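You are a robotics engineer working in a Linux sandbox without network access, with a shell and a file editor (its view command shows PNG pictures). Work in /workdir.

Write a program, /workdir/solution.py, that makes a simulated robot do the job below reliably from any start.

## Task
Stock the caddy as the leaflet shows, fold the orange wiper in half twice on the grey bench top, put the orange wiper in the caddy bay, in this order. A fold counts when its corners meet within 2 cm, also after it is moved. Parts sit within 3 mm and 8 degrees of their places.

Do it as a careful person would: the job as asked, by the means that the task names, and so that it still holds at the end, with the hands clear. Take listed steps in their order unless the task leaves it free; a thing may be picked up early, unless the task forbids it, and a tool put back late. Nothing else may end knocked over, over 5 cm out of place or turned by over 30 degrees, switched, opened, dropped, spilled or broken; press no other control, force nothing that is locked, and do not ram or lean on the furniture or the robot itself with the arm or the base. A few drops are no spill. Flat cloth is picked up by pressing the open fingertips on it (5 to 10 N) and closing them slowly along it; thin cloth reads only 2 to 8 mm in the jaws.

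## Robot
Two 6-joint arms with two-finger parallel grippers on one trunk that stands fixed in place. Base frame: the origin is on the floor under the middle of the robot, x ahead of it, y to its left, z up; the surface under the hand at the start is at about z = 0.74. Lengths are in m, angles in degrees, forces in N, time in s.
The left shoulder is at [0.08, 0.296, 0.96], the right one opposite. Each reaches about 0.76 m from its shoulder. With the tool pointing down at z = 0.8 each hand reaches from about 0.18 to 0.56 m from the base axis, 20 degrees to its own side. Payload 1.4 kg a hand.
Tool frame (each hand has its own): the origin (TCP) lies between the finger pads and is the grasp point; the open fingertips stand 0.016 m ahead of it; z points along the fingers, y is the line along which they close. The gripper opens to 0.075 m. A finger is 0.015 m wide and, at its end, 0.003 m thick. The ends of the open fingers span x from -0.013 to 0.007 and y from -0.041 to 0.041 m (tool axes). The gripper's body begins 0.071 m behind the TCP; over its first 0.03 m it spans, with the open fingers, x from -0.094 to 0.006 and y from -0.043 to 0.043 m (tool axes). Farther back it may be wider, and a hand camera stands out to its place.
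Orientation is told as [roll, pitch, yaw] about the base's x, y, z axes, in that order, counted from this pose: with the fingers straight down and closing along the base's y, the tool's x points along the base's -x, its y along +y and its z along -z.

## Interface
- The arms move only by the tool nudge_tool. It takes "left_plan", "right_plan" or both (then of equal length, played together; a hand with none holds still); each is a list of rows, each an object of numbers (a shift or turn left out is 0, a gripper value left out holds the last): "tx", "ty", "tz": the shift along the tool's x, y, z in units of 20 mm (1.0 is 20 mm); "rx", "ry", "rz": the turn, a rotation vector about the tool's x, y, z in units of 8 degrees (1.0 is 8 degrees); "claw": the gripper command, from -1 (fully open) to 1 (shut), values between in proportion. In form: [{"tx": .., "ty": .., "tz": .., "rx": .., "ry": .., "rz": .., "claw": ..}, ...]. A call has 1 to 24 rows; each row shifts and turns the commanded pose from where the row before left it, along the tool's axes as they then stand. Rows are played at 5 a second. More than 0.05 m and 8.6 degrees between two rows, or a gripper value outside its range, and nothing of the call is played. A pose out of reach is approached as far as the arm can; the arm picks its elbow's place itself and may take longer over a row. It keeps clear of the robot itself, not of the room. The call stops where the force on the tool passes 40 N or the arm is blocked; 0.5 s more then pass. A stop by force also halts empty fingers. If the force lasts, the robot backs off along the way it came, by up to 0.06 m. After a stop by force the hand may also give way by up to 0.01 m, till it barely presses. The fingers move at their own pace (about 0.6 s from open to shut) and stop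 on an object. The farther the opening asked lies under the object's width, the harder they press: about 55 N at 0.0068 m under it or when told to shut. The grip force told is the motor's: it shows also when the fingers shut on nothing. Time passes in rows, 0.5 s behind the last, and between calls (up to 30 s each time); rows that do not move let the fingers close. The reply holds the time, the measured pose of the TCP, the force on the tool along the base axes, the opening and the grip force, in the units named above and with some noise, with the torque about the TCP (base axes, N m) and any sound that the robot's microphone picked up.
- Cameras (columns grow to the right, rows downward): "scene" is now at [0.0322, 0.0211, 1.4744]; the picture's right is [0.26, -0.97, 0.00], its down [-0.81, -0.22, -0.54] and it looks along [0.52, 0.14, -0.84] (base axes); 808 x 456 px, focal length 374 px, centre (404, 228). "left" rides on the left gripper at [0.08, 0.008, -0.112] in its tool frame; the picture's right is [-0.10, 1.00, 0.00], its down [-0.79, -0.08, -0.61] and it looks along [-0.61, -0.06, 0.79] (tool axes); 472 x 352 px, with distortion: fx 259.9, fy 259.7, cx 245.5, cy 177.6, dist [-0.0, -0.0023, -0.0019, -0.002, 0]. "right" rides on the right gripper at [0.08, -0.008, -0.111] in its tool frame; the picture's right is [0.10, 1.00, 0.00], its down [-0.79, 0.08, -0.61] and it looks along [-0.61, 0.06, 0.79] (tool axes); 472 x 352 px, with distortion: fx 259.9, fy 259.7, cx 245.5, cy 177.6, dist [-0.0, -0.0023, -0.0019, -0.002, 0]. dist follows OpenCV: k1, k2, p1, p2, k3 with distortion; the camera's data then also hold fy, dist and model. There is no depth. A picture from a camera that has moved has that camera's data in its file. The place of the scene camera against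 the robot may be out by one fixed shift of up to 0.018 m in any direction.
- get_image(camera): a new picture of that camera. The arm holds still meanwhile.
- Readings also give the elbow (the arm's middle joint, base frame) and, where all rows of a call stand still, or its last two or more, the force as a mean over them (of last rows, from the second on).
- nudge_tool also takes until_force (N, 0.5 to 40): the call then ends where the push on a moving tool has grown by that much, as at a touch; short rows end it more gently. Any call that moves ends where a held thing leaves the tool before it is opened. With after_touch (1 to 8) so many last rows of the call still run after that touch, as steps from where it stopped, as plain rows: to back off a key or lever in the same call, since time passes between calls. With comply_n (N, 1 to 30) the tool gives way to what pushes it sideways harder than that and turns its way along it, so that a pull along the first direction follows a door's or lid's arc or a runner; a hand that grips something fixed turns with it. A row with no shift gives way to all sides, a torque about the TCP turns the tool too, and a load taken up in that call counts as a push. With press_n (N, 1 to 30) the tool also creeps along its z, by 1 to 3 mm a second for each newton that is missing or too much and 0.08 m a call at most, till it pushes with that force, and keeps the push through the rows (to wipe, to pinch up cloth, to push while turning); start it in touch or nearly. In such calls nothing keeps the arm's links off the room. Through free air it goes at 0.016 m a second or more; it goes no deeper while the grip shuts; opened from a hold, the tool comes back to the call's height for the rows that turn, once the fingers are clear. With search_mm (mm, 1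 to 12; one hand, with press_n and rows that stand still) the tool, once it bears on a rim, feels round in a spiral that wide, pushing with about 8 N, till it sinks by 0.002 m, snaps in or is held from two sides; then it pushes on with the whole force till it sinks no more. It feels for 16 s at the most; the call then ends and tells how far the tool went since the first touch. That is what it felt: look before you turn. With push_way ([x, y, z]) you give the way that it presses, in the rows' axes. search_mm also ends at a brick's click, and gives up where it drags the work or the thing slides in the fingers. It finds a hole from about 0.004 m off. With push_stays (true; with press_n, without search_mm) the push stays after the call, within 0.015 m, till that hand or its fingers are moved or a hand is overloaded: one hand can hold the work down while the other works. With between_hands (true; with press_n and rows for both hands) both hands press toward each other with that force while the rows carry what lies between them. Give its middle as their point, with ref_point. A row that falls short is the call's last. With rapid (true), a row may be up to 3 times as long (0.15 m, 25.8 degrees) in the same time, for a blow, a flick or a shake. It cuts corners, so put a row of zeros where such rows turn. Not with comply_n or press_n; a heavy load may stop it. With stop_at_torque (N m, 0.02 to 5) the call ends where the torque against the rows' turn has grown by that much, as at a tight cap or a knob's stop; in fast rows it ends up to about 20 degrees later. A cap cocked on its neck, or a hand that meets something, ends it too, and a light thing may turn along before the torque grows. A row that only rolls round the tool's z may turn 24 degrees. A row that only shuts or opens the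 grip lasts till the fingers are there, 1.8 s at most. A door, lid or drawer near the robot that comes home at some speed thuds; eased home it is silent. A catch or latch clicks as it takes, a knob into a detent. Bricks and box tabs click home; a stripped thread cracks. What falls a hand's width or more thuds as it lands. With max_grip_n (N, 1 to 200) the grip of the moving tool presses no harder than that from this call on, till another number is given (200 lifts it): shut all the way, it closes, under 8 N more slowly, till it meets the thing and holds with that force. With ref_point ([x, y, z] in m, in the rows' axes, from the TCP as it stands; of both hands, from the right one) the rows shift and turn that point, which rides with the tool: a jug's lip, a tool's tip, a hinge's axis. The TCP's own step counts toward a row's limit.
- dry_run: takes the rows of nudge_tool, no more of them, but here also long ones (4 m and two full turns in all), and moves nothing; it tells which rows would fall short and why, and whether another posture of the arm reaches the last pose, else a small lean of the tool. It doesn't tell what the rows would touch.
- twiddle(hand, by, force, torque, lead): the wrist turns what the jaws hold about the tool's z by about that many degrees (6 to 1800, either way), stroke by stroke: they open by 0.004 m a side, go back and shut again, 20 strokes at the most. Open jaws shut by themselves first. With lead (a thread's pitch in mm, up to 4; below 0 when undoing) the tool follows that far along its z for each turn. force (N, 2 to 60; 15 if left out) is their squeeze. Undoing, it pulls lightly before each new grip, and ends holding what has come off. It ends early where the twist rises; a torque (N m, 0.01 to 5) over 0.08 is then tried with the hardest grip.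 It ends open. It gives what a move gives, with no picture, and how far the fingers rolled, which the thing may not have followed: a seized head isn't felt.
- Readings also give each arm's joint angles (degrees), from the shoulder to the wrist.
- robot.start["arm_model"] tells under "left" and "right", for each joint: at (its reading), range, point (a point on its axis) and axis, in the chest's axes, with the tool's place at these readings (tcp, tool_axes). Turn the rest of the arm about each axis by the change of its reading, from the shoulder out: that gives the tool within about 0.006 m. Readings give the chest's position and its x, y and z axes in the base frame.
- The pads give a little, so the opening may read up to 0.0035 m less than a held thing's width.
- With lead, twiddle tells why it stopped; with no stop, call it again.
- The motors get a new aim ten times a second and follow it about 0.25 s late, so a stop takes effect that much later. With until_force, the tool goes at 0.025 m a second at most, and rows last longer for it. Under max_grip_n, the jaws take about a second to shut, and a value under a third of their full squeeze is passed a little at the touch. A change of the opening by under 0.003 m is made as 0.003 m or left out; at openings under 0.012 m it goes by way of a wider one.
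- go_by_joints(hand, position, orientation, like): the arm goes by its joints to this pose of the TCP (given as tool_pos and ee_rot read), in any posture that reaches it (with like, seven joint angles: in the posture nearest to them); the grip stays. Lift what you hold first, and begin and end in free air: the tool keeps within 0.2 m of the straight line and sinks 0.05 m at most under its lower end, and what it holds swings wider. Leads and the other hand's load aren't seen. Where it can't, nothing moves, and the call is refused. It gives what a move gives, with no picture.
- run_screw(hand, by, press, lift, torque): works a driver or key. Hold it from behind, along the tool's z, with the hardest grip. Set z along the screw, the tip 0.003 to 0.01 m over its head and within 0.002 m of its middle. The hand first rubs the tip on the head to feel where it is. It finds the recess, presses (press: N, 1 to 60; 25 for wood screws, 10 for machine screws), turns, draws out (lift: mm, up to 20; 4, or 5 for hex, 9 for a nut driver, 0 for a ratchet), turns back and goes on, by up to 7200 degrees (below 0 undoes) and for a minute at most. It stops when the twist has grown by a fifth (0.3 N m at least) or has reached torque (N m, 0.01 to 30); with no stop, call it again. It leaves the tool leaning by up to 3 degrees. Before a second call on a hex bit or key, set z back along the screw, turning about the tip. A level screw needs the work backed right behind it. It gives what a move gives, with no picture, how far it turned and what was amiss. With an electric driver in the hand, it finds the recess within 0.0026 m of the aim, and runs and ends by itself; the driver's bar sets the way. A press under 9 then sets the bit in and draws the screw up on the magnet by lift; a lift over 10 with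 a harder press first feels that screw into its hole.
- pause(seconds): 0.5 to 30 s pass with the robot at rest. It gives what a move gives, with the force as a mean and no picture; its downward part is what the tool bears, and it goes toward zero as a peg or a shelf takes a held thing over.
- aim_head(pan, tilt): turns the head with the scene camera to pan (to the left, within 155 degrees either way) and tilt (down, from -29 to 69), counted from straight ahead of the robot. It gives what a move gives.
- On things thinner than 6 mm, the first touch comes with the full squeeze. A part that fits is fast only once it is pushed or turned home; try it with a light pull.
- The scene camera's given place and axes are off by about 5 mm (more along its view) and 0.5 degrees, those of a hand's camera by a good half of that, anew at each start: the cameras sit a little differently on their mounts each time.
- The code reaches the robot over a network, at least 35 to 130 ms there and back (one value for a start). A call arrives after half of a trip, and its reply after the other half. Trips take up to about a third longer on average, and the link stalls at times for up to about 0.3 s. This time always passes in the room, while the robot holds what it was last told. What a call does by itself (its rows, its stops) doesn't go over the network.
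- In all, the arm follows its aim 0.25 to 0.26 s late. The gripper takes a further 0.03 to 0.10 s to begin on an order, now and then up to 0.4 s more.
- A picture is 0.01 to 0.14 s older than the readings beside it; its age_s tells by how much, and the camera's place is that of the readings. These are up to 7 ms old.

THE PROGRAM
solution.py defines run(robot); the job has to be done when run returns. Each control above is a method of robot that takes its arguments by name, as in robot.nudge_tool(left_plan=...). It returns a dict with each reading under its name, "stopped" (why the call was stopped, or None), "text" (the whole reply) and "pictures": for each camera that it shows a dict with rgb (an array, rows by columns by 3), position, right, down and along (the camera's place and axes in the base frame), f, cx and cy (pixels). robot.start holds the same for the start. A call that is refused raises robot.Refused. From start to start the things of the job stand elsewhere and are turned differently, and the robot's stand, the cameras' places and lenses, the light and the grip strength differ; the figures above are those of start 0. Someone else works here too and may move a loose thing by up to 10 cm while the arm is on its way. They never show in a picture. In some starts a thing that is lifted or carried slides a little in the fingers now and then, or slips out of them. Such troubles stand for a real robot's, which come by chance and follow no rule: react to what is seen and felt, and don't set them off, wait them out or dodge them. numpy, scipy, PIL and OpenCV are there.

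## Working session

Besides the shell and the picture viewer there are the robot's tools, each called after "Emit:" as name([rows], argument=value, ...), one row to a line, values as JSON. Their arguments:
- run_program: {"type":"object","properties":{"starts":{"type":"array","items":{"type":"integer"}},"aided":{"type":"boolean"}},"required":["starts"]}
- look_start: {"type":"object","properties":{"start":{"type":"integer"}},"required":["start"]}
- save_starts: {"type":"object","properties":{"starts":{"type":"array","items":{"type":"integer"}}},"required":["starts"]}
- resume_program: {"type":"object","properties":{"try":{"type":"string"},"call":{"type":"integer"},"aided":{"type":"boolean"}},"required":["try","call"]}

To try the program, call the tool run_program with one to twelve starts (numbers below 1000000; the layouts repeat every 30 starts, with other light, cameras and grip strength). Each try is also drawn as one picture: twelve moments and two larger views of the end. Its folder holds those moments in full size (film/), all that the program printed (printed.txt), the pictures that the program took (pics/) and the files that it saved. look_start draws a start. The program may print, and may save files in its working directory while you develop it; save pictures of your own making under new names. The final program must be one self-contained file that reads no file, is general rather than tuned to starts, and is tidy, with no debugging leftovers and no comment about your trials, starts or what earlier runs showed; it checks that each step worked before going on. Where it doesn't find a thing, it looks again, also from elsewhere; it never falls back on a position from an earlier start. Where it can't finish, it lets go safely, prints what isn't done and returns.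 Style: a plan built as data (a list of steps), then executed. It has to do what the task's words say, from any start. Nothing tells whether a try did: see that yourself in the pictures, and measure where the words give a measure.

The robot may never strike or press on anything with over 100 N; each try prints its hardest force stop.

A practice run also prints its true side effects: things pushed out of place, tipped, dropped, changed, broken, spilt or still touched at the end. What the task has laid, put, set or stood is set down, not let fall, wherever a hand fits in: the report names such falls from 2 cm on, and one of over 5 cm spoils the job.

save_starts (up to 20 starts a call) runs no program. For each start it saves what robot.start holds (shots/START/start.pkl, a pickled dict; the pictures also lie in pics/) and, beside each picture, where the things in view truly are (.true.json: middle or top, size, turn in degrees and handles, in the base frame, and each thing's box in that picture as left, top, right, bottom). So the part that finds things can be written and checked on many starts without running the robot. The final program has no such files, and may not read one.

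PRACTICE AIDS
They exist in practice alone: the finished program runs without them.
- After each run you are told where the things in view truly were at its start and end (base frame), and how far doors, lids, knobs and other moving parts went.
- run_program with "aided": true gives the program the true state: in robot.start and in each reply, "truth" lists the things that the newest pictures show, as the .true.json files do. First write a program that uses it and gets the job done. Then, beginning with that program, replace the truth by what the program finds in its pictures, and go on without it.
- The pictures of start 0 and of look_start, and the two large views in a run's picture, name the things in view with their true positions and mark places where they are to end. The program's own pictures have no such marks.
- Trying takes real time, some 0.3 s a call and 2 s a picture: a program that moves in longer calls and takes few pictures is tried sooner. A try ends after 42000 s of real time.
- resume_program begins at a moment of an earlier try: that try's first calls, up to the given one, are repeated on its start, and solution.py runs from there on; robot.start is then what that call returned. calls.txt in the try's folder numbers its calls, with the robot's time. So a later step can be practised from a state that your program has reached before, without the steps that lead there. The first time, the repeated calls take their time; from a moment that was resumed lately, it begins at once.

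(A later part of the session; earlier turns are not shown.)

View /workdir/view/v.png

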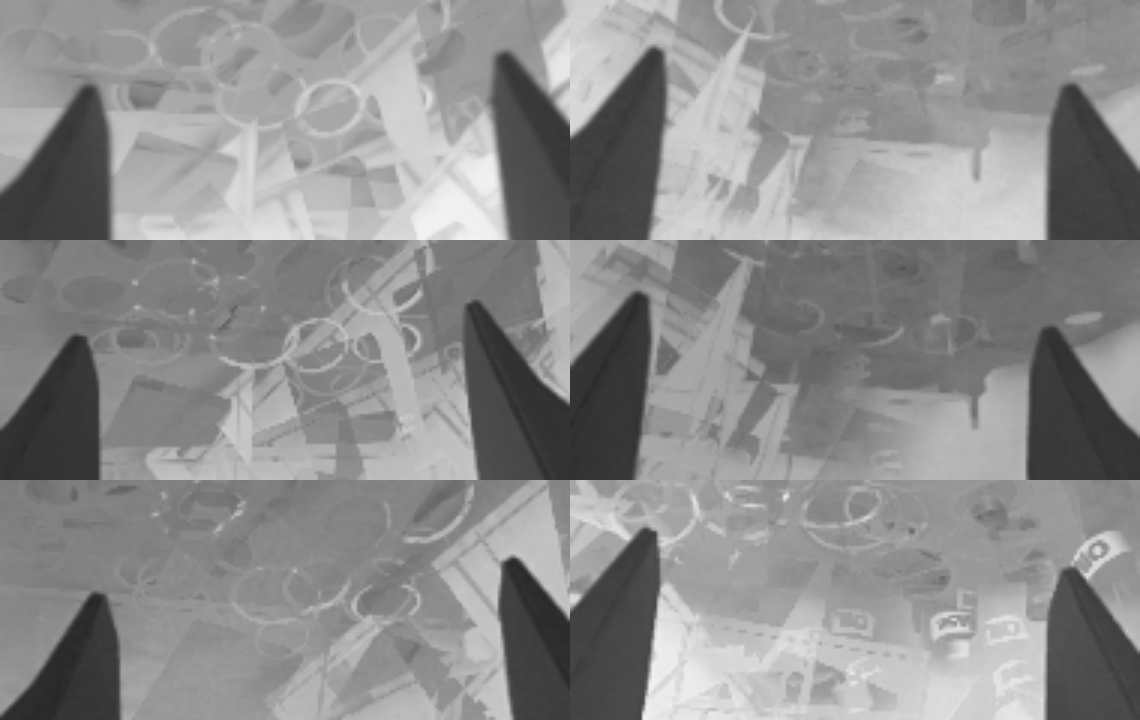

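```bash
mkdir -p /workdir/dev/src; cd /workdir/dev; cat > src/00_head.py <<'EOF'
"""Stock the press care caddy, fold the orange wiper twice and lay it in the caddy's bay.

Lengths are in metres and angles in degrees unless a name says otherwise. A pose is a
4 x 4 matrix in the base frame. The arms' readings are some degrees off, so the program
first fits their errors to pictures of the caddy's deck and then works in corrected poses.
"""

from dataclasses import dataclass, field

import cv2
import numpy as np
from scipy import ndimage
from scipy.optimize import least_squares
from scipy.spatial.transform import Rotation

BENCH_Z = 0.74
UP = np.array([0.0, 0.0, 1.0])


class Trouble(Exception):
    """A step could not be done."""


# ---------------------------------------------------------------- poses


def pose_of(point, axes=np.eye(3)):
    pose = np.eye(4)
    pose[:3, :3], pose[:3, 3] = axes, point
    return pose


def small_motion(six):
    """The pose given by a shift and a rotation vector in radians."""
    return pose_of(six[:3], Rotation.from_rotvec(six[3:6]).as_matrix())


def six_of(pose):
    return np.r_[pose[:3, 3], Rotation.from_matrix(pose[:3, :3]).as_rotvec()]


def between(start, end):
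    """The end pose as seen from the start pose."""
    return np.linalg.solve(start, end)


def carry(pose, points):
    return np.asarray(points) @ pose[:3, :3].T + pose[:3, 3]


def shifted(pose, by):
    return pose_of(pose[:3, 3] + by, pose[:3, :3])


def blend(start, end, share):
    turn = Rotation.from_matrix(start[:3, :3].T @ end[:3, :3]).as_rotvec()
    axes = start[:3, :3] @ Rotation.from_rotvec(turn * share).as_matrix()
    return pose_of(start[:3, 3] + share * (end[:3, 3] - start[:3, 3]), axes)


def gap(start, end):
    """Distance and angle between two poses."""
    six = six_of(between(start, end))
    return np.linalg.norm(six[:3]), np.degrees(np.linalg.norm(six[3:]))


def unit(vector):
    vector = np.asarray(vector, float)
    return vector / np.maximum(np.linalg.norm(vector, axis=-1, keepdims=True), 1e-12)


def level(heading):
    """The level unit vector with this heading."""
    angle = np.radians(heading)
    return np.stack([np.cos(angle), np.sin(angle), 0 * angle], -1)


def heading_of(vector):
    return np.degrees(np.arctan2(vector[..., 1], vector[..., 0]))


def wrapped(angle):
    return (angle + 180) % 360 - 180


def at_height(point, z):
    return np.array([point[0], point[1], z])


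def tool_axes(heading, lean, roll=0.0):
    """Axes of a tool whose fingers lean from straight down toward a heading."""
    angles = np.stack(np.broadcast_arrays(roll, -np.asarray(lean), heading), -1)
    return Rotation.from_euler("xyz", angles, degrees=True).as_matrix() * [-1, 1, -1]


def tool_pose(point, heading, lean, roll=0.0):
    return pose_of(point, tool_axes(heading, lean, roll))


EOF
cat > src/10_arm.py <<'EOF'
# ---------------------------------------------------------------- the arms

SIDE = {"left": 1.0, "right": -1.0}
SHOULDER_OUT, UPPER_ARM, FOREARM, WRIST, HAND, TCP_ASIDE = 0.02, 0.264, 0.2522, 0.074, 0.1666, 0.044
FOREARM_BEND = np.radians(13.76)
JOINT_RANGE = np.array([[-148, 173], [-88, 118], [2, 175], [-88, 88], [2, 178], [-118, 118]], float)
FULL_OPENING = 0.075


def arm_root(hand):
    return np.array([0.06, 0.3 * SIDE[hand], 0.96])


def solve_arm(hand, points, axes):
    """Joint angles for tool points and axes, and the length that the arm has to spare."""
    side = SIDE[hand]
    tool_x, tool_z = axes[..., :, 0], axes[..., :, 2]
    wrist = points - TCP_ASIDE * tool_x - HAND * tool_z - arm_root(hand)
    swing = heading_of(wrist)
    out, across = level(swing), level(swing + 90)
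    pitch = np.arctan2((tool_z * out).sum(-1), tool_z[..., 2] + 0 * swing) % (2 * np.pi)
    far = (wrist * out).sum(-1) - WRIST * np.sin(pitch) - SHOULDER_OUT
    high = wrist[..., 2] - WRIST * np.cos(pitch)
    span = np.hypot(far, high)
    bend = np.arccos(np.clip((span**2 - UPPER_ARM**2 - FOREARM**2) / (2 * UPPER_ARM * FOREARM), -1, 1))
    shoulder = np.arctan2(far, high) - np.arctan2(FOREARM * np.sin(bend), UPPER_ARM + FOREARM * np.cos(bend))
    elbow = bend + FOREARM_BEND
    rest_x = np.cos(pitch)[..., None] * out - np.sin(pitch)[..., None] * UP
    twist = np.arctan2((np.cross(rest_x, tool_x) * tool_z).sum(-1), (rest_x * tool_x).sum(-1))
    sideways = np.pi / 2 + side * np.arcsin(np.clip((tool_z * across).sum(-1), -1, 1))
    angles = [-side * np.radians(swing), shoulder, elbow, pitch - shoulder - elbow, sideways, -side * twist]
    return np.degrees(np.stack(angles, -1)), UPPER_ARM + FOREARM - span


def in_reach(hand, points, axes, spare=0.012, room=4.0):
    angles, left_over = solve_arm(hand, points, axes)
    inside = (angles > JOINT_RANGE[:, 0] + room) & (angles < JOINT_RANGE[:, 1] - room)
    return inside.all(-1) & (left_over > spare)


def joints_at(hand, pose):
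    return solve_arm(hand, pose[:3, 3], pose[:3, :3])[0]


def arm_chain(hand, angles):
    """The shoulder, elbow and two wrist points at these joint angles, and the tool's pose."""
    side = SIDE[hand]
    shoulder, elbow, wrist, sideways, twist = np.radians(angles[1:])
    out, across = level(-side * angles[0]), level(90 - side * angles[0])

    def along(angle):
        return np.sin(angle) * out + np.cos(angle) * UP

    pitch = shoulder + elbow + wrist
    links = [arm_root(hand) + SHOULDER_OUT * out, UPPER_ARM * along(shoulder),
             FOREARM * along(shoulder + elbow - FOREARM_BEND), WRIST * along(pitch)]
    points = np.cumsum(links, 0)
    tool_z = np.sin(sideways) * along(pitch) - side * np.cos(sideways) * across
    rest_x = along(pitch + np.pi / 2)
    tool_x = np.cos(twist) * rest_x - side * np.sin(twist) * np.cross(tool_z, rest_x)
    axes = np.stack([tool_x, np.cross(tool_z, tool_x), tool_z], 1)
    return points, pose_of(points[3] + HAND * tool_z + TCP_ASIDE * tool_x, axes)


def reading_error(hand, read, errors):
    """The motion that takes a pose as read to the real one.

    errors[:6] are joint offsets; errors[6:8] tell how far shoulder and wrist sag for each
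    metre that their loads stand out.
    """
    angles = joints_at(hand, read)
    points, nominal = arm_chain(hand, angles)
    out = (points - points[0]) @ level(-SIDE[hand] * angles[0])
    offsets = errors[:6].copy()
    offsets[1] += errors[6] * (out[1] + out[2] + out[3]) / 3
    offsets[3] += errors[7] * (out[3] - out[2])
    return arm_chain(hand, angles + offsets)[1] @ np.linalg.inv(nominal)


@dataclass
class Arm:
    """What is known of one arm: readings, last command, fitted errors."""

    hand: str
    errors: np.ndarray = field(default_factory=lambda: np.zeros(8))
    camera_error: np.ndarray = field(default_factory=lambda: np.eye(4))
    read: np.ndarray = None
    command: np.ndarray = None
    force: np.ndarray = None
    opening: float = FULL_OPENING

    def take(self, reply):
        roll, pitch, yaw = reply[f"{self.hand}_ee_rot"]
        self.read = tool_pose(reply[f"{self.hand}_tool_pos"], yaw, -pitch, roll)
        self.force = np.array(reply.get(f"{self.hand}_mean force", reply[f"{self.hand}_contact_force"]))
        self.opening = reply[f"{self.hand}_opening"]

    def real(self, read):
        return reading_error(self.hand, read, self.errors) @ read

    def as_read(self, real):
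        read = real
        for _ in range(3):
            read = np.linalg.solve(reading_error(self.hand, read, self.errors), real)
        return read

    @property
    def pose(self):
        return self.real(self.read)

    @property
    def point(self):
        return self.pose[:3, 3]


def claw_for(opening):
    return float(np.clip(1 - 2 * opening / FULL_OPENING, -1, 1))


def row_between(start, end):
    six = six_of(between(start, end))
    values = np.r_[six[:3] / 0.02, np.degrees(six[3:]) / 8]
    return dict(zip(("tx", "ty", "tz", "rx", "ry", "rz"), values.tolist()))


class Rig:
    """The robot, moved and read in corrected poses."""

    def __init__(self, robot):
        self.robot = robot
        self.arms = {hand: Arm(hand) for hand in SIDE}
        self.scene_error = np.eye(4)
        self.take(robot.start)
        for arm in self.arms.values():
            arm.command = arm.read

    def take(self, reply):
        for arm in self.arms.values():
            arm.take(reply)
        return reply

    def play(self, ways, step=0.04, opening=None, rest=0, **options):
        """Command hands through equally many poses as read; tells why it stopped, if it did."""
        commands = {hand: [self.arms[hand].command] for hand in ways}
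        for goals in zip(*ways.values()):
            starts = [commands[hand][-1] for hand in ways]
            gaps = np.array([gap(start, goal) for start, goal in zip(starts, goals)])
            count = max(1, int(np.ceil((gaps / [step, min(8.0, 400 * step)]).max() - 1e-6)))
            for hand, start, goal in zip(ways, starts, goals):
                commands[hand] += [blend(start, goal, (k + 1) / count) for k in range(count)]
        plans = {}
        for hand, poses in commands.items():
            poses += poses[-1:] * rest
            plans[hand] = [row_between(*pair) for pair in zip(poses, poses[1:])]
            if opening is not None:
                plans[hand][0]["claw"] = claw_for(opening)
        total = len(next(iter(plans.values())))
        for part in np.array_split(np.arange(total), -(-total // 24)):
            rows = {f"{hand}_plan": [plan[k] for k in part] for hand, plan in plans.items()}
            reply = self.take(self.robot.nudge_tool(**rows, **options))
            for hand in ways:
                arm = self.arms[hand]
                arm.command = commands[hand][part[-1] + 1]
                dbg_move(self, hand, reply, options)  #dbg
                if reply["stopped"] or "press_n" in options or gap(arm.command, arm.read)[0] > 0.02:
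                    arm.command = arm.read
            if reply["stopped"]:
                return reply["stopped"]
        return None

    def move(self, hand, *poses, **options):
        return self.move_together({hand: poses}, **options)

    def move_together(self, ways, **options):
        return self.play({hand: [self.arms[hand].as_read(pose) for pose in way] for hand, way in ways.items()},
                         **options)

    def push(self, hand, by, **options):
        """Shift the command, so that whatever the hand trails it by is kept."""
        return self.play({hand: [shifted(self.arms[hand].command, by)]}, **options)

    def settle(self, hand, pose, within=0.001, tries=4):
        """Lead the command past a pose until friction lets the hand come to it."""
        arm = self.arms[hand]
        goal = arm.as_read(pose)
        for _ in range(tries):
            distance, angle = gap(arm.read, goal)
            if distance < within and angle < 0.7:
                break
            self.play({hand: [arm.command @ between(arm.read, goal)]})

    def set_jaws(self, hand, opening, **options):
        self.push(hand, 0, opening=opening, **options)
        return self.arms[hand].opening

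    def swing(self, goals, **options):
        """Take hands to poses by turning their joints evenly."""
        ways = {}
        for hand, goal in goals.items():
            arm = self.arms[hand]
            start, end = joints_at(hand, arm.command), joints_at(hand, arm.as_read(goal))
            ways[hand] = [arm_chain(hand, start + share * (end - start))[1] for share in (0.25, 0.5, 0.75, 1)]
        return self.play(ways, **options)

    def look(self, camera):
        view = View(self.robot.get_image(camera=camera)["pictures"][camera])
        if camera == "scene":
            view.pose = view.given @ self.scene_error
        else:
            arm = self.arms[camera]
            view.read, view.tool, view.opening = arm.read, arm.pose, arm.opening
            view.pose = reading_error(camera, arm.read, arm.errors) @ view.given @ arm.camera_error
        dbg_view(self, camera, view)  #dbg
        return view


EOF
cat > src/20_view.py <<'EOF'
# ---------------------------------------------------------------- pictures


class View:
    """A picture without lens distortion, and the pose of its camera."""

    def __init__(self, picture):
        self.focal = np.array([picture["f"], picture.get("fy", picture["f"])])
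        self.centre = np.array([picture["cx"], picture["cy"]])
        self.rgb = picture["rgb"].astype(np.float32)
        if "dist" in picture:
            matrix = np.r_[np.c_[np.diag(self.focal), self.centre], [UP]]
            maps = cv2.initUndistortRectifyMap(matrix, np.asarray(picture["dist"], float), None, matrix,
                                               self.rgb.shape[1::-1], cv2.CV_32FC1)
            self.rgb = cv2.remap(self.rgb, *maps, cv2.INTER_LINEAR, borderMode=cv2.BORDER_REPLICATE)
        axes = np.stack([picture["right"], picture["down"], picture["along"]], 1)
        self.given = self.pose = pose_of(picture["position"], Rotation.from_matrix(axes).as_matrix())
        self.read = self.tool = self.opening = None

    @property
    def eye(self):
        return self.pose[:3, 3]

    def project(self, points, pose=None):
        pose = self.pose if pose is None else pose
        local = (np.asarray(points) - pose[:3, 3]) @ pose[:3, :3]
        return local[..., :2] / np.maximum(local[..., 2:], 1e-3) * self.focal + self.centre

    def rays(self, pixels):
        flat = (np.asarray(pixels, float) - self.centre) / self.focal
        return unit(np.concatenate([flat, np.ones_like(flat[..., :1])], -1) @ self.pose[:3, :3].T)

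    def on_plane(self, pixels, z):
        rays = self.rays(pixels)
        return self.eye + rays * (z - self.eye[2]) / np.minimum(rays[..., 2:], -1e-3)

    def inside(self, pixels, border=2):
        return ((pixels >= border) & (pixels < np.array(self.rgb.shape[1::-1]) - 1 - border)).all(-1)

    def sample(self, pixels, image=None):
        image = self.rgb if image is None else image
        places = pixels.reshape(-1, pixels.shape[-2], 2).astype(np.float32)
        values = cv2.remap(image, places, None, cv2.INTER_LINEAR, borderMode=cv2.BORDER_REPLICATE)
        return values.reshape(pixels.shape[:-1] + image.shape[2:])


class Chart:
    """A level grid of cells; rows run along the base's x, columns along its y."""

    def __init__(self, low, high, cell):
        self.low, self.cell = np.array(low[:2], float), cell
        self.shape = tuple(np.ceil((np.array(high[:2]) - self.low) / cell).astype(int) + 1)

    def points(self, z):
        places = self.place(np.moveaxis(np.indices(self.shape), 0, -1))
        return np.concatenate([places, np.full(self.shape + (1,), z)], -1)

    def place(self, cells):
        return self.low + np.asarray(cells) * self.cell

    def cells(self, points):
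        return (np.asarray(points)[..., :2] - self.low) / self.cell

    def read(self, values, points, outside=0.0):
        cells = np.moveaxis(self.cells(points), -1, 0)
        return ndimage.map_coordinates(values.astype(float), cells, order=1, cval=outside)


def blurred(image, sigma):
    return cv2.GaussianBlur(image.astype(np.float32), (0, 0), sigma)


def tint(rgb):
    """Colour without brightness."""
    logs = np.log(np.asarray(rgb, np.float32) + 20)
    return logs - logs.mean(-1, keepdims=True)


def largest_patch(mask):
    labels, count = ndimage.label(mask)
    return labels == 1 + np.argmax(np.bincount(labels.ravel())[1:]) if count else mask


def peaks(scores, places):
    """Where each row of scores is highest, between the evenly spaced places; how high; if inside."""
    best = np.clip(scores.argmax(1), 1, len(places) - 2)
    before, top, after = (scores[np.arange(len(best)), best + k] for k in (-1, 0, 1))
    share = np.clip((before - after) / np.minimum(2 * (before - 2 * top + after), -1e-6), -1, 1)
    return places[best] + share * (places[1] - places[0]), top, (top >= before) & (top >= after)


def image_normals(view, points, tangents, pose=None):
    """Pixels of points on a curve and the curve's unit normals in the picture."""
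    pixels = view.project(points, pose)
    along = view.project(points + 1e-4 * tangents, pose) - pixels
    return pixels, unit(np.stack([along[..., 1], -along[..., 0]], -1))


EOF
cat > src/25_things.py <<'EOF'
# ---------------------------------------------------------------- the caddy and its parts

CADDY_HALF = np.array([0.15, 0.10])
DECK_Z = BENCH_Z + 0.024
BAY_Z = BENCH_Z + 0.004
BAY_MIDDLE, BAY_HALF = np.array([-0.05, 0.0, 0.0]), 0.096

ORANGE, BLUE, YELLOW, WHITE, PINK = (215, 120, 40), (45, 85, 190), (215, 175, 30), (230, 230, 230), (225, 125, 165)
BROWN, GREEN, BLACK, RED, PURPLE = (175, 120, 70), (35, 150, 60), (30, 30, 30), (205, 45, 45), (115, 60, 175)


@dataclass(frozen=True)
class Kind:
    """A part as the leaflet shows it: its step, its socket and ring, its bands from the foot up."""

    name: str
    step: int
    row: int
    column: int
    ring: float
    colour: tuple

    @property
    def socket(self):
        """The socket's mouth in the caddy's frame."""
        return np.array([(0.121, 0.072)[self.row], 0.037 * (2 - self.column), DECK_Z])


KINDS = [
    Kind("oil bottle", 2, 0, 0, 0.0168, ORANGE),
    Kind("spirit bottle", 2, 0, 1, 0.0158, BLUE),
    Kind("grease pot", 2, 0, 2, 0.0158, YELLOW),
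    Kind("polish bottle", 3, 0, 3, 0.0147, WHITE),
    Kind("swab tube", 3, 0, 4, 0.0127, PINK),
    Kind("brass brush", 4, 1, 0, 0.0117, BROWN),
    Kind("go gauge", 4, 1, 1, 0.0097, GREEN),
    Kind("loupe", 4, 1, 2, 0.0137, BLACK),
    Kind("no-go gauge", 5, 1, 3, 0.0097, RED),
    Kind("bristle brush", 5, 1, 4, 0.0118, PURPLE),
]


def caddy_pose(x, y, heading):
    """The caddy's frame: on the floor under its middle, x toward the deck."""
    return pose_of([x, y, 0], Rotation.from_euler("z", heading, degrees=True).as_matrix())


EOF
cat > src/30_deck.py <<'EOF'
# ---------------------------------------------------------------- finding the caddy

BENCH_CHART = Chart((0.10, -0.62), (0.90, 0.62), 0.002)


def bench_colour(view):
    """The colour of the bare bench, which takes up most of the middle of the work area."""
    pixels = view.project(Chart((0.35, -0.35), (0.65, 0.35), 0.01).points(BENCH_Z))
    colours = view.sample(pixels)[view.inside(pixels)]
    tints = tint(colours)
    plain = np.linalg.norm(tints - np.median(tints, 0), axis=1) < 0.08
    return np.median(colours[plain], 0)


def blueness(view):
    tints = tint(view.rgb) - tint(bench_colour(view))
    return tints @ np.float32([-0.8, 0.2, 0.6])


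def caddy_outline(caddy, eye):
    """Points along the caddy's outline as seen from the eye, and outward directions."""
    points, outward = [], []
    for axis in (0, 1):
        for sign in (-1, 1):
            local = np.zeros((30, 3))
            local[:, axis] = sign * CADDY_HALF[axis]
            local[:, 1 - axis] = np.linspace(-0.9, 0.9, 30) * CADDY_HALF[1 - axis]
            side, normal = carry(caddy, local), sign * caddy[:3, axis]
            side[:, 2] = np.where((eye - side) @ normal > 0, BENCH_Z, DECK_Z)
            points.append(side)
            outward.append(np.tile(normal, (30, 1)))
    return np.concatenate(points), np.concatenate(outward)


def outline_marks(view, caddy, blue, reach):
    """Where the caddy's outline is seen: points in its frame, their pixels and normals."""
    points, outward = caddy_outline(caddy, view.eye)
    pixels, normals = image_normals(view, points, np.cross(UP, outward))
    normals *= np.sign(((view.project(points + 1e-3 * outward) - pixels) * normals).sum(1, keepdims=True))
    steps = np.arange(-reach, reach + 0.1, 0.5)
    inner, outer = (view.sample(pixels[:, None] + (steps + aside)[:, None] * normals[:, None], blue)
                    for aside in (-0.75, 0.75))
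    offsets, strength, found = peaks(inner - outer, steps)
    found &= strength > 0.04
    return carry(np.linalg.inv(caddy), points[found]), (pixels + offsets[:, None] * normals)[found], normals[found]


def find_caddy(view):
    """The caddy's pose from a scene picture, or None."""
    blue = blueness(view)
    pixels = view.project(BENCH_CHART.points(BAY_Z))
    mask = (view.sample(pixels, blurred(blue, 1.0)) > 0.2) & view.inside(pixels)
    bay = largest_patch(ndimage.binary_opening(mask, np.ones((15, 15))))
    if bay.sum() * BENCH_CHART.cell**2 < 0.025:
        return None
    middle, _, heading = cv2.minAreaRect(BENCH_CHART.place(np.argwhere(bay)).astype(np.float32))
    heading = (heading + 45) % 90 - 45
    guess = np.r_[middle - BAY_MIDDLE[0] * level(heading)[:2], heading]
    for reach in (8, 5, 3, 2):
        points, seen, normals = outline_marks(view, caddy_pose(*guess), blue, reach)
        if len(points) < 50:
            return None
        guess = least_squares(lambda v: ((view.project(carry(caddy_pose(*v), points)) - seen) * normals).sum(1),
                              guess, loss="cauchy", f_scale=reach / 4, x_scale=[0.01, 0.01, 1]).x
    return caddy_pose(*guess)


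def ring_samples(count):
    """Points round the deck's coloured rings in the caddy's frame, outward directions, hues."""
    rings = [kind for kind in KINDS if np.ptp(kind.colour) > 0]
    around = level(np.arange(count) * 360 / count)
    points = np.concatenate([kind.socket + kind.ring * around for kind in rings])
    return points, np.tile(around, (len(rings), 1)), np.repeat([kind.colour for kind in rings], count, 0)


def search_deck(view, camera, reach):
    """A rough pose of the camera in the caddy's frame, from a guess that may be far off."""
    points, _, colours = ring_samples(16)
    tints = tint(blurred(view.rgb, 1.0))
    ridges = blurred(tints, 1.0) - blurred(tints, 4.0)
    border = 4 * reach
    maps = {colour: np.pad(np.clip(ridges @ unit(tint(colour)).astype(np.float32), -0.03, 0.08), border)
            for colour in set(map(tuple, colours))}
    sight = carry(np.linalg.inv(camera), points.mean(0))
    best = (-np.inf, camera, None)
    for turn in np.radians(np.arange(-9, 10, 3)):
        for nearer in (-0.04, 0.0, 0.04):
            trial = camera @ small_motion(np.r_[sight * nearer, unit(sight) * turn])
            pixels = np.round(view.project(points, trial)).astype(int)
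            votes = np.zeros((2 * reach + 1,) * 2, np.float32)
            for colour, (u, v) in zip(colours, np.maximum(pixels + border - reach, 0)):
                window = maps[tuple(colour)][v:v + 2 * reach + 1, u:u + 2 * reach + 1]
                if window.shape == votes.shape:
                    votes += window
            if votes.max() > best[0]:
                v, u = np.unravel_index(votes.argmax(), votes.shape)
                best = (votes.max(), trial, pixels + [u - reach, v - reach])
    _, camera, pixels = best
    fit = least_squares(lambda six: np.r_[(view.project(points, camera @ small_motion(six)) - pixels).ravel(),
                                          six[:3] / 0.002], np.zeros(6))
    return camera @ small_motion(fit.x)


def ring_marks(view, camera, points, outward, colours, reach):
    """The middle of each ring's coloured line, looked for across where it is expected."""
    pixels, normals = image_normals(view, points, np.cross(UP, outward), camera)
    half_width = np.abs(((view.project(points + 0.0014 * outward, camera) - pixels) * normals).sum(1))
    steps = np.arange(-reach, reach + 0.1, 0.5)
    hues = unit(colours - colours.mean(1, keepdims=True))

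    def strength(aside):
        places = pixels[:, None] + (steps + aside[:, None])[..., None] * normals[:, None]
        return (view.sample(places) * hues[:, None]).sum(-1)

    line = sum(strength(k * half_width / 2) for k in (-1, 0, 1)) / 3
    flanks = strength(-half_width - 1.8), strength(half_width + 1.8)
    offsets, height, found = peaks(line - sum(flanks) / 2, steps)
    nearest = np.abs(steps - offsets[:, None]).argmin(1)
    uneven = np.abs(flanks[0] - flanks[1])[np.arange(len(nearest)), nearest]
    found &= (height > 5) & (uneven < 0.9 * height) & view.inside(pixels, 6)
    return pixels + offsets[:, None] * normals, normals, found


@dataclass
class Sighting:
    """A camera's pose in the caddy's frame, and the covariance of its six errors."""

    view: View
    camera: np.ndarray
    spread: np.ndarray
    marks: int

    @property
    def caddy(self):
        return self.view.pose @ np.linalg.inv(self.camera)


def sight_deck(view, caddy, search=0, hidden=None):
    """Fit the deck's rings to a hand camera's picture; None if too little of them is seen."""
    camera = between(caddy, view.pose)
    if search:
        camera = search_deck(view, camera, search)
    points, outward, colours = ring_samples(32)
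    if hidden is not None:
        free = ~hidden(view.project(points, camera))
        points, outward, colours = points[free], outward[free], colours[free]
    trust = np.repeat([1 / 0.05, 1 / 0.2], 3)
    six = np.zeros(6)
    for reach in (5, 4, 3, 2, 1.5):
        if len(points) < 30:
            return None
        seen, normals, found = ring_marks(view, camera @ small_motion(six), points, outward, colours, reach)

        def misses(trial):
            pixels = view.project(points[found], camera @ small_motion(trial))
            return np.r_[((pixels - seen[found]) * normals[found]).sum(1), trial * trust]

        fit = least_squares(misses, six, loss="cauchy", f_scale=reach / 4)
        six = fit.x
    marks = int((np.abs(fit.fun[:-6]) < 0.7).sum())
    if marks < 30:
        return None
    return Sighting(view, camera @ small_motion(six), np.linalg.inv(fit.jac.T @ fit.jac), marks)


# ---------------------------------------------------------------- calibration

FINGERTIPS = np.array([[0.002, -0.0385, 0.0125], [0.002, 0.0385, 0.0125]])


def seen_fingertips(views):
    """Pixels of the open fingertips: they stay dark while all else changes between pictures."""
    view = views[0]
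    grey = np.sort([each.rgb.mean(-1) for each in views], 0)[-2]
    tips = []
    for guess in view.project(carry(view.read, FINGERTIPS), view.given):
        corner = np.round(guess).astype(int) - (22, 25)
        window = cv2.resize(grey[corner[1]:corner[1] + 55, corner[0]:corner[0] + 45], None, fx=4, fy=4)
        dark, bright = np.percentile(window, [3, 50])
        rows, columns = np.nonzero(largest_patch(window < dark + 0.45 * (bright - dark)))
        end = rows < rows.min() + 10
        tip = corner + (np.array([columns[end].mean(), rows.min()]) + 0.5) / 4 - 0.5
        tips.append(tip if np.linalg.norm(tip - guess) < 20 else guess)
    return np.array(tips)


def fit_arms(rig, sightings, caddy):
    """Fit both arms' errors and the caddy's pose to sightings of the deck; returns that pose."""
    usual = np.r_[np.zeros(6), 1.5, 3.0, np.zeros(6)]
    spread = np.r_[1, 1, 1, 1.5, 2.5, 4, 1.5, 4.0, [0.003] * 3, [np.radians(0.35)] * 3]
    wobble = np.diag(np.repeat([0.0006, np.radians(0.12)], 3) ** 2)
    weights = {hand: [np.linalg.inv(np.linalg.cholesky(each.spread + wobble)) for each in group]
               for hand, group in sightings.items()}
    tips = {hand: seen_fingertips([each.view for each in group]) for hand, group in sightings.items()}
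    dbg_save('tips', tips=tips)  #dbg

    def unpack(values):
        errors = dict(zip(sightings, usual + values[3:].reshape(-1, len(usual)) * spread))
        return caddy @ caddy_pose(*(values[:3] * [0.012, 0.012, 1.0])), errors

    def misses(values):
        place, errors = unpack(values)
        terms = [values]
        for hand, group in sightings.items():
            mount = small_motion(errors[hand][8:])
            for each, weight in zip(group, weights[hand]):
                camera = reading_error(hand, each.view.read, errors[hand]) @ each.view.given @ mount
                terms.append(weight @ six_of(between(place @ each.camera, camera)))
            view = group[0].view
            pixels = view.project(carry(view.read, FINGERTIPS), view.given @ mount)
            terms.append((pixels - tips[hand]).ravel() / 0.8)
        return np.concatenate(terms)

    fit = least_squares(misses, np.zeros(3 + len(usual) * len(sightings)), loss="soft_l1", f_scale=2.0, max_nfev=20)
    place, errors = unpack(fit.x)
    dbg('cal', np.sqrt(np.mean(fit.fun**2)), place[:2, 3], {h: np.r_[e[:8], e[8:11] * 1e3, np.degrees(e[11:])] for h, e in errors.items()})  #dbg
    for hand, values in errors.items():
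        rig.arms[hand].errors, rig.arms[hand].camera_error = values[:8], small_motion(values[8:])
    return place


def fit_scene_camera(view, caddy, seen_caddy):
    """The correction that makes the scene camera see the caddy where the hands found it."""
    points, seen, normals = outline_marks(view, seen_caddy, blueness(view), 2)
    points = carry(caddy, points)
    spread = np.repeat([0.009, np.radians(0.3)], 3)

    def misses(values):
        pixels = view.project(points, view.given @ small_motion(values * spread))
        return np.r_[((pixels - seen) * normals).sum(1) / 1.5, values]

    return small_motion(least_squares(misses, np.zeros(6), loss="soft_l1").x * spread)


def deck_viewpoints(hand, caddy):
    """Tool poses clear of everything on the bench from which the hand's camera sees the deck."""
    deck = carry(caddy, [0.096, 0.0, DECK_Z])
    straight = heading_of(deck - arm_root(hand))
    poses = []
    for aside, lean, roll in ((-35, 10, 0), (-30, 35, 15), (0, 45, 0), (0, 5, 0), (5, 20, -15), (35, 35, 0), (40, 8, 0)):
        axes = tool_axes(straight - SIDE[hand] * aside, lean, roll)
        for distance in np.arange(0.18, 0.46, 0.01):
            eye = deck - distance * unit(axes @ [-0.36, 0.0, 0.93])
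            point = eye - axes @ [0.08, 0.0, -0.112]
            wrist = point - 0.24 * axes[:, 2] - TCP_ASIDE * axes[:, 0]
            if min(point[2], eye[2]) > 0.875 and wrist[1] < caddy[1, 3] + 0.27 and in_reach(hand, point, axes):
                poses.append(pose_of(point, axes))
                break
    return poses


def park_pose(hand):
    return tool_pose([0.28, 0.29 * SIDE[hand], 1.14], 0, 55)


def calibrate(rig, caddy):
    """Show the deck to both hands' cameras and fit the arms; returns the caddy's pose."""
    sightings = {}
    for hand in SIDE:
        sightings[hand] = []
        for pose in deck_viewpoints(hand, caddy):
            rig.swing({hand: pose})
            sighting = sight_deck(rig.look(hand), caddy, search=50)
            if sighting and sighting.marks > 100:
                sightings[hand].append(sighting)
        rig.swing({hand: park_pose(hand)})
        if len(sightings[hand]) < 4:
            raise Trouble(f"the {hand} hand's camera does not find the caddy's deck")
    return fit_arms(rig, sightings, caddy)


EOF
cat > dbg.py <<'EOF'
# ---- dev only
import pickle as _pk, time as _time, os as _os
np.set_printoptions(precision=4, suppress=True, linewidth=200)
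class _D: n=0; t0=_time.time(); truth={}; calls=0; time=0; on=True; last=None; tag=''
def dbg(*a):
    if _D.on: print(f'[{_time.time()-_D.t0:.0f}s c{_D.calls} t{_D.time}]',*a,file=open('log.txt','a'))
    else: print(*a)
def dbg_move(rig,hand,reply,options):
    arm=rig.arms[hand]
    print(f'c{_D.calls} t{reply["time"]}',hand,'at',arm.point,'lag',np.round((arm.command[:3,3]-arm.read[:3,3])*1e3,1),round(gap(arm.command,arm.read)[1],1),'F',arm.force,'open',arm.opening,options,reply['stopped'],
          [l for l in reply['text'].split('\n') if not l.startswith(('left_','right_','time:','chest','head pan')) and 'joints allow' not in l],file=open('moves.txt','a'))
def dbg_view(rig,camera,view):
    d=dict(vars(view)); d['rgb']=np.clip(np.round(view.rgb),0,255).astype(np.uint8)
    view.n=_D.n
    _pk.dump(dict(view=d,cam=camera,truth=_D.truth,calls=_D.calls),open(f'v{_D.n:03d}_{camera}.pkl','wb')); _D.n+=1
def dbg_save(name,**k):
    if _D.on: _pk.dump(k,open(f's{_D.n:03d}_{name}.pkl','wb'))
def dbg_img(name,im):
    if _D.on: cv2.imwrite(f'i{_D.n:03d}_{name}.png',np.clip(im,0,255).astype(np.uint8)[...,::-1])
class Rec:
    def __init__(s,r):
        s._r=r; s.start=r.start; s.Refused=r.Refused; s._t(r.start)
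    def _t(s,rep):
        _D.last=rep; _D.time=rep.get('time',_D.time)
        _D.truth={**_D.truth,**{t['name']:t for t in rep.get('truth') or []}}
    def __getattr__(s,n):
        def f(**k):
            rep=getattr(s._r,n)(**k); _D.calls+=1; s._t(rep); return rep
        return f
def load_view(f):
    d=_pk.load(open(f,'rb')); v=View.__new__(View); vars(v).update(d['view']); v.rgb=v.rgb.astype(np.float32); v.truth=d['truth']; v.cam=d['cam']; v.calls=d['calls']; return v
EOF
cat > build.py <<'EOF'
#!/usr/bin/env python3
"""build.py [exp.py|final] : solution.py from src/ (+ dbg + experiment); also lib.py for offline use"""
import sys,glob,os,re
os.chdir(os.path.dirname(os.path.abspath(__file__)))
src=''.join(open(f).read() for f in sorted(glob.glob('src/*.py')))
d=open('dbg.py').read()
open('lib.py','w').write(src+'\n'+d+'\n_D.on=False\n')
if len(sys.argv)>1:
    if sys.argv[1]=='final':
        out=''.join(l for l in src.splitlines(True) if not l.rstrip().endswith('#dbg')).rstrip()+'\n'
    else:
        out=src+'\n'+d+'\n'+(open(sys.argv[1]).read() if sys.argv[1]!='dev' else '')+'\n_run=run\ndef run(robot):\n    _run(Rec(robot))\n'
    compile(out,'solution.py','exec'); open('../solution.py','w').write(out)
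EOF
cat > e3.py <<'EOF'
def run(robot):
    rig=Rig(robot)
    rig.swing({h:park_pose(h) for h in SIDE})
    rig.take(robot.aim_head(pan=0,tilt=57))
    view=rig.look('scene'); seen=find_caddy(view); dbg('caddy',seen[:2,3],heading_of(seen[:3,0]),_D.truth['care caddy']['centre'])
    caddy=calibrate(rig,seen)
    rig.scene_error=fit_scene_camera(view,caddy,seen); dbg('scene err',six_of(rig.scene_error))
    rig.look('scene'); dbg_save('cal',caddy=caddy,arms={h:(a.errors,a.camera_error) for h,a in rig.arms.items()},scene=rig.scene_error)
    for k in KINDS:
        if k.name not in _D.truth: continue
        c=np.array(_D.truth[k.name]['centre'])
        for lean in (25,35,45,55):
            hd=heading_of(c-arm_root('left')); ax=tool_axes(hd,lean)
            p=at_height(c,0.875)-level(hd)*(0.0+(lean-25)*0.002)
            if in_reach('left',p,ax):
                rig.move('left',pose_of(p,ax)); rig.look('left'); break
    rig.swing({'left':park_pose('left')})
EOF
python3 build.py e3.py; python3 -c "
from lib import *
print(joints_at('left',park_pose('left')), joints_at('right',park_pose('right')))
for c in [(.348,.055),(.498,.055),(.448,.205),(.498,.155),(.398,.105)]:
    print(c,[len(deck_viewpoints(h,caddy_pose(*c,0))) for h in SIDE])
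print([p[:3,3] for p in deck_viewpoints('right',caddy_pose(.498,.155,0))])
import pickle
for s in range(0,30,1):
    d=pickle.load(open(f'../shots/{s}/start.pkl','rb')); c=find_caddy(View(d['pictures']['scene'])); print(None if c is None else np.r_[c[:2,3],heading_of(c[:3,0])].round(3),end=' ')
"
```

```text
[  5.253  -40.504  106.7926  58.8248  94.301    3.0187] [  5.253  -40.504  106.7926  58.8248  94.301    3.0187]
(0.348, 0.055) [7, 5]
(0.498, 0.055) [4, 4]
(0.448, 0.205) [7, 3]
(0.498, 0.155) [4, 3]
(0.398, 0.105) [7, 4]
[array([0.4952, 0.0951, 0.8752]), array([0.4606, 0.0414, 0.8788]), array([ 0.5389, -0.057 ,  0.952 ])]
[0.449 0.169 0.438] [0.405 0.118 0.441] [0.454 0.052 0.32 ] [0.517 0.11  0.84 ] [0.459 0.091 0.505] [ 0.452  0.208 -0.424] [0.491 0.165 0.005] [0.454 0.205 1.287] [ 0.507  0.102 -0.223] [0.451 0.048 0.48 ] [0.514 0.059 1.206] [0.46  0.098 0.335] [0.454 0.103 0.57 ] [0.475 0.109 1.019] [ 0.459  0.049 -0.014] [0.457 0.048 0.456] [0.454 0.049 0.178] [0.501 0.056 0.259] [0.511 0.117 0.289] [0.4   0.107 1.416] [0.453 0.152 0.48 ] [0.455 0.109 0.921] [ 0.408  0.064 -0.694] [0.504 0.056 0.125] [0.501 0.051 0.395] [0.357 0.066 0.144] [0.388 0.11  0.623] [0.507 0.059 0.406] [0.463 0.058 1.105] [0.507 0.163 0.645] 
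```

```bash
cd /workdir/dev; python3 - <<'EOF'
s=open('src/30_deck.py').read()
a=s.index('def deck_viewpoints'); b=s.index('def park_pose')
s=s[:a]+'''def deck_viewpoints(hand, caddy, count=7):
    """Varied tool poses, clear of all on the bench, from which the hand's camera sees the deck."""
    deck = carry(caddy, [0.096, 0.0, DECK_Z])
    straight = heading_of(deck - arm_root(hand))
    poses = []
    for aside, lean, roll in product(range(-40, 41, 20), range(0, 46, 15), (-15, 0, 15)):
        axes = tool_axes(straight + aside, lean, roll)
        for distance in np.arange(0.18, 0.40, 0.02):
            pose = pose_of(deck - distance * unit(axes @ [-0.36, 0.0, 0.93]) - axes @ CAMERA_PLACE, axes)
            wrist = arm_chain(hand, joints_at(hand, pose))[0][2]
            if (lowest_of(pose) > BENCH_Z + 0.115 and wrist[1] < caddy[1, 3] + 0.28
                    and in_reach(hand, pose[:3, 3], axes, spare=0.02)):
                poses.append(pose)
                break
    angles = np.array([joints_at(hand, pose) for pose in poses])
    apart = np.linalg.norm(angles[:, None] - angles, axis=-1)
    chosen = [apart.sum(1).argmin()]
    while len(chosen) < min(count, len(poses)):
        chosen.append(apart[chosen].min(0).argmax())
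    return [poses[k] for k in sorted(chosen, key=lambda k: angles[k, 5])]


'''+s[b:]
open('src/30_deck.py','w').write(s)
s=open('src/00_head.py').read()
s=s.replace("from dataclasses import dataclass, field\n","from dataclasses import dataclass, field\nfrom itertools import product\n")
open('src/00_head.py','w').write(s)
s=open('src/10_arm.py').read()
s=s.replace('''def reading_error(''','''def hand_balls(hand, opening):
    """Balls that fill the hand, in the tool's frame: rows of x, y, z and radius."""
    balls = []
    for z, far_x, thick in FINGER_SHAPE:
        for x in np.linspace(0.007 - thick / 2, far_x + thick / 2, 2 + int((0.007 - far_x) / 0.014)):
            balls += [(x, side * (opening + thick) / 2, z, thick / 2) for side in (-1, 1)]
    balls += [(x, y, -0.076, 0.014) for x in (-0.082, -0.044, -0.006) for y in (-0.034, -0.011, 0.011, 0.034)]
    balls += [(-TCP_ASIDE, 0, z, 0.032) for z in (-0.11, -0.14, -0.17)]
    balls += [(x, 0.004 * SIDE[hand], -0.118, 0.008) for x in (0.005, 0.025, 0.045, 0.06)]
    return np.array(balls + [(0.084, 0.008 * SIDE[hand], -0.117, 0.019)])


def lowest_of(pose):
    """The height of the open hand's lowest point."""
    balls = hand_balls("left", FULL_OPENING)
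    return (carry(pose, balls[:, :3])[:, 2] - balls[:, 3]).min()


def reading_error(''')
s=s.replace('''FULL_OPENING = 0.075
''','''FULL_OPENING = 0.075
CAMERA_PLACE = np.array([0.08, 0.0, -0.112])
# A finger from its tip up: z, the x of its sloping edge, its thickness.
FINGER_SHAPE = [(0.014, -0.010, 0.003), (0.005, -0.018, 0.004), (-0.005, -0.027, 0.005), (-0.015, -0.036, 0.007),
                (-0.027, -0.047, 0.012), (-0.040, -0.060, 0.017), (-0.057, -0.090, 0.023)]
''')
a=s.index('    def swing'); b=s.index('    def look')
s=s[:a]+'''    def swing(self, goals, **options):
        """Take hands to poses by turning their joints evenly, never sinking below both ends."""
        ways = {}
        for hand, goal in goals.items():
            arm = self.arms[hand]
            ends = arm.command, arm.as_read(goal)
            start, end = (joints_at(hand, pose) for pose in ends)
            way = [arm_chain(hand, start + share * (end - start))[1] for share in (0.25, 0.5, 0.75)]
            floor = min(map(lowest_of, ends))
            ways[hand] = [shifted(pose, UP * max(0, floor - lowest_of(pose))) for pose in way] + [ends[1]]
        return self.play(ways, **options)

'''+s[b:]
open('src/10_arm.py','w').write(s)
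EOF
python3 build.py e3.py; python3 -c "
from lib import *
for c in [(.348,.055),(.498,.055),(.448,.205),(.498,.155),(.398,.105)]:
    print(c,[len(deck_viewpoints(h,caddy_pose(*c,0))) for h in SIDE])
for h in SIDE: print(np.array([np.r_[p[:3,3],joints_at(h,p)] for p in deck_viewpoints(h,caddy_pose(.498,.155,0))]).round(2))
"
```

```text
(0.348, 0.055) [7, 7]
(0.498, 0.055) [7, 7]
(0.448, 0.205) [7, 7]
(0.498, 0.155) [7, 7]
(0.398, 0.105) [7, 7]
[[  0.44   0.28   0.88  -3.8    4.32 133.21   2.44  63.12 -42.8 ]
 [  0.53   0.25   0.89  -1.36  41.12  70.86  52.4   60.3  -36.42]
 [  0.5    0.18   0.88  15.19  27.01  95.78  27.21  90.     0.  ]
 [  0.52   0.13   0.91  25.31  51.41  46.05  70.41 107.38  10.24]
 [  0.4    0.13   0.88  34.18   4.32 133.21   2.44 116.88  42.8 ]
 [  0.51   0.12   0.88  26.4   38.32  76.57  45.23 112.94  47.14]
 [  0.45   0.02   0.88  46.66  53.79  53.52  75.07 136.87  78.74]]
[[  0.56  -0.02   0.88  21.86  57.32  48.54  46.61  52.89 -49.17]
 [  0.51  -0.02   0.88  27.74  31.99  95.81   9.98  67.27 -37.58]
 [  0.48   0.05   0.93  40.43  47.01  51.5   51.5   90.     0.  ]
 [  0.44   0.04   0.88  40.11  26.21 105.94   0.93  89.22  13.78]
 [  0.45   0.1    0.87  50.43  41.08  82.    16.02 110.7   22.21]
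 [  0.47   0.11   0.9   44.29  51.76  51.38  44.62  98.51  37.35]
 [  0.42   0.15   0.88  59.01  57.32  48.54  46.61 127.11  49.17]]
```

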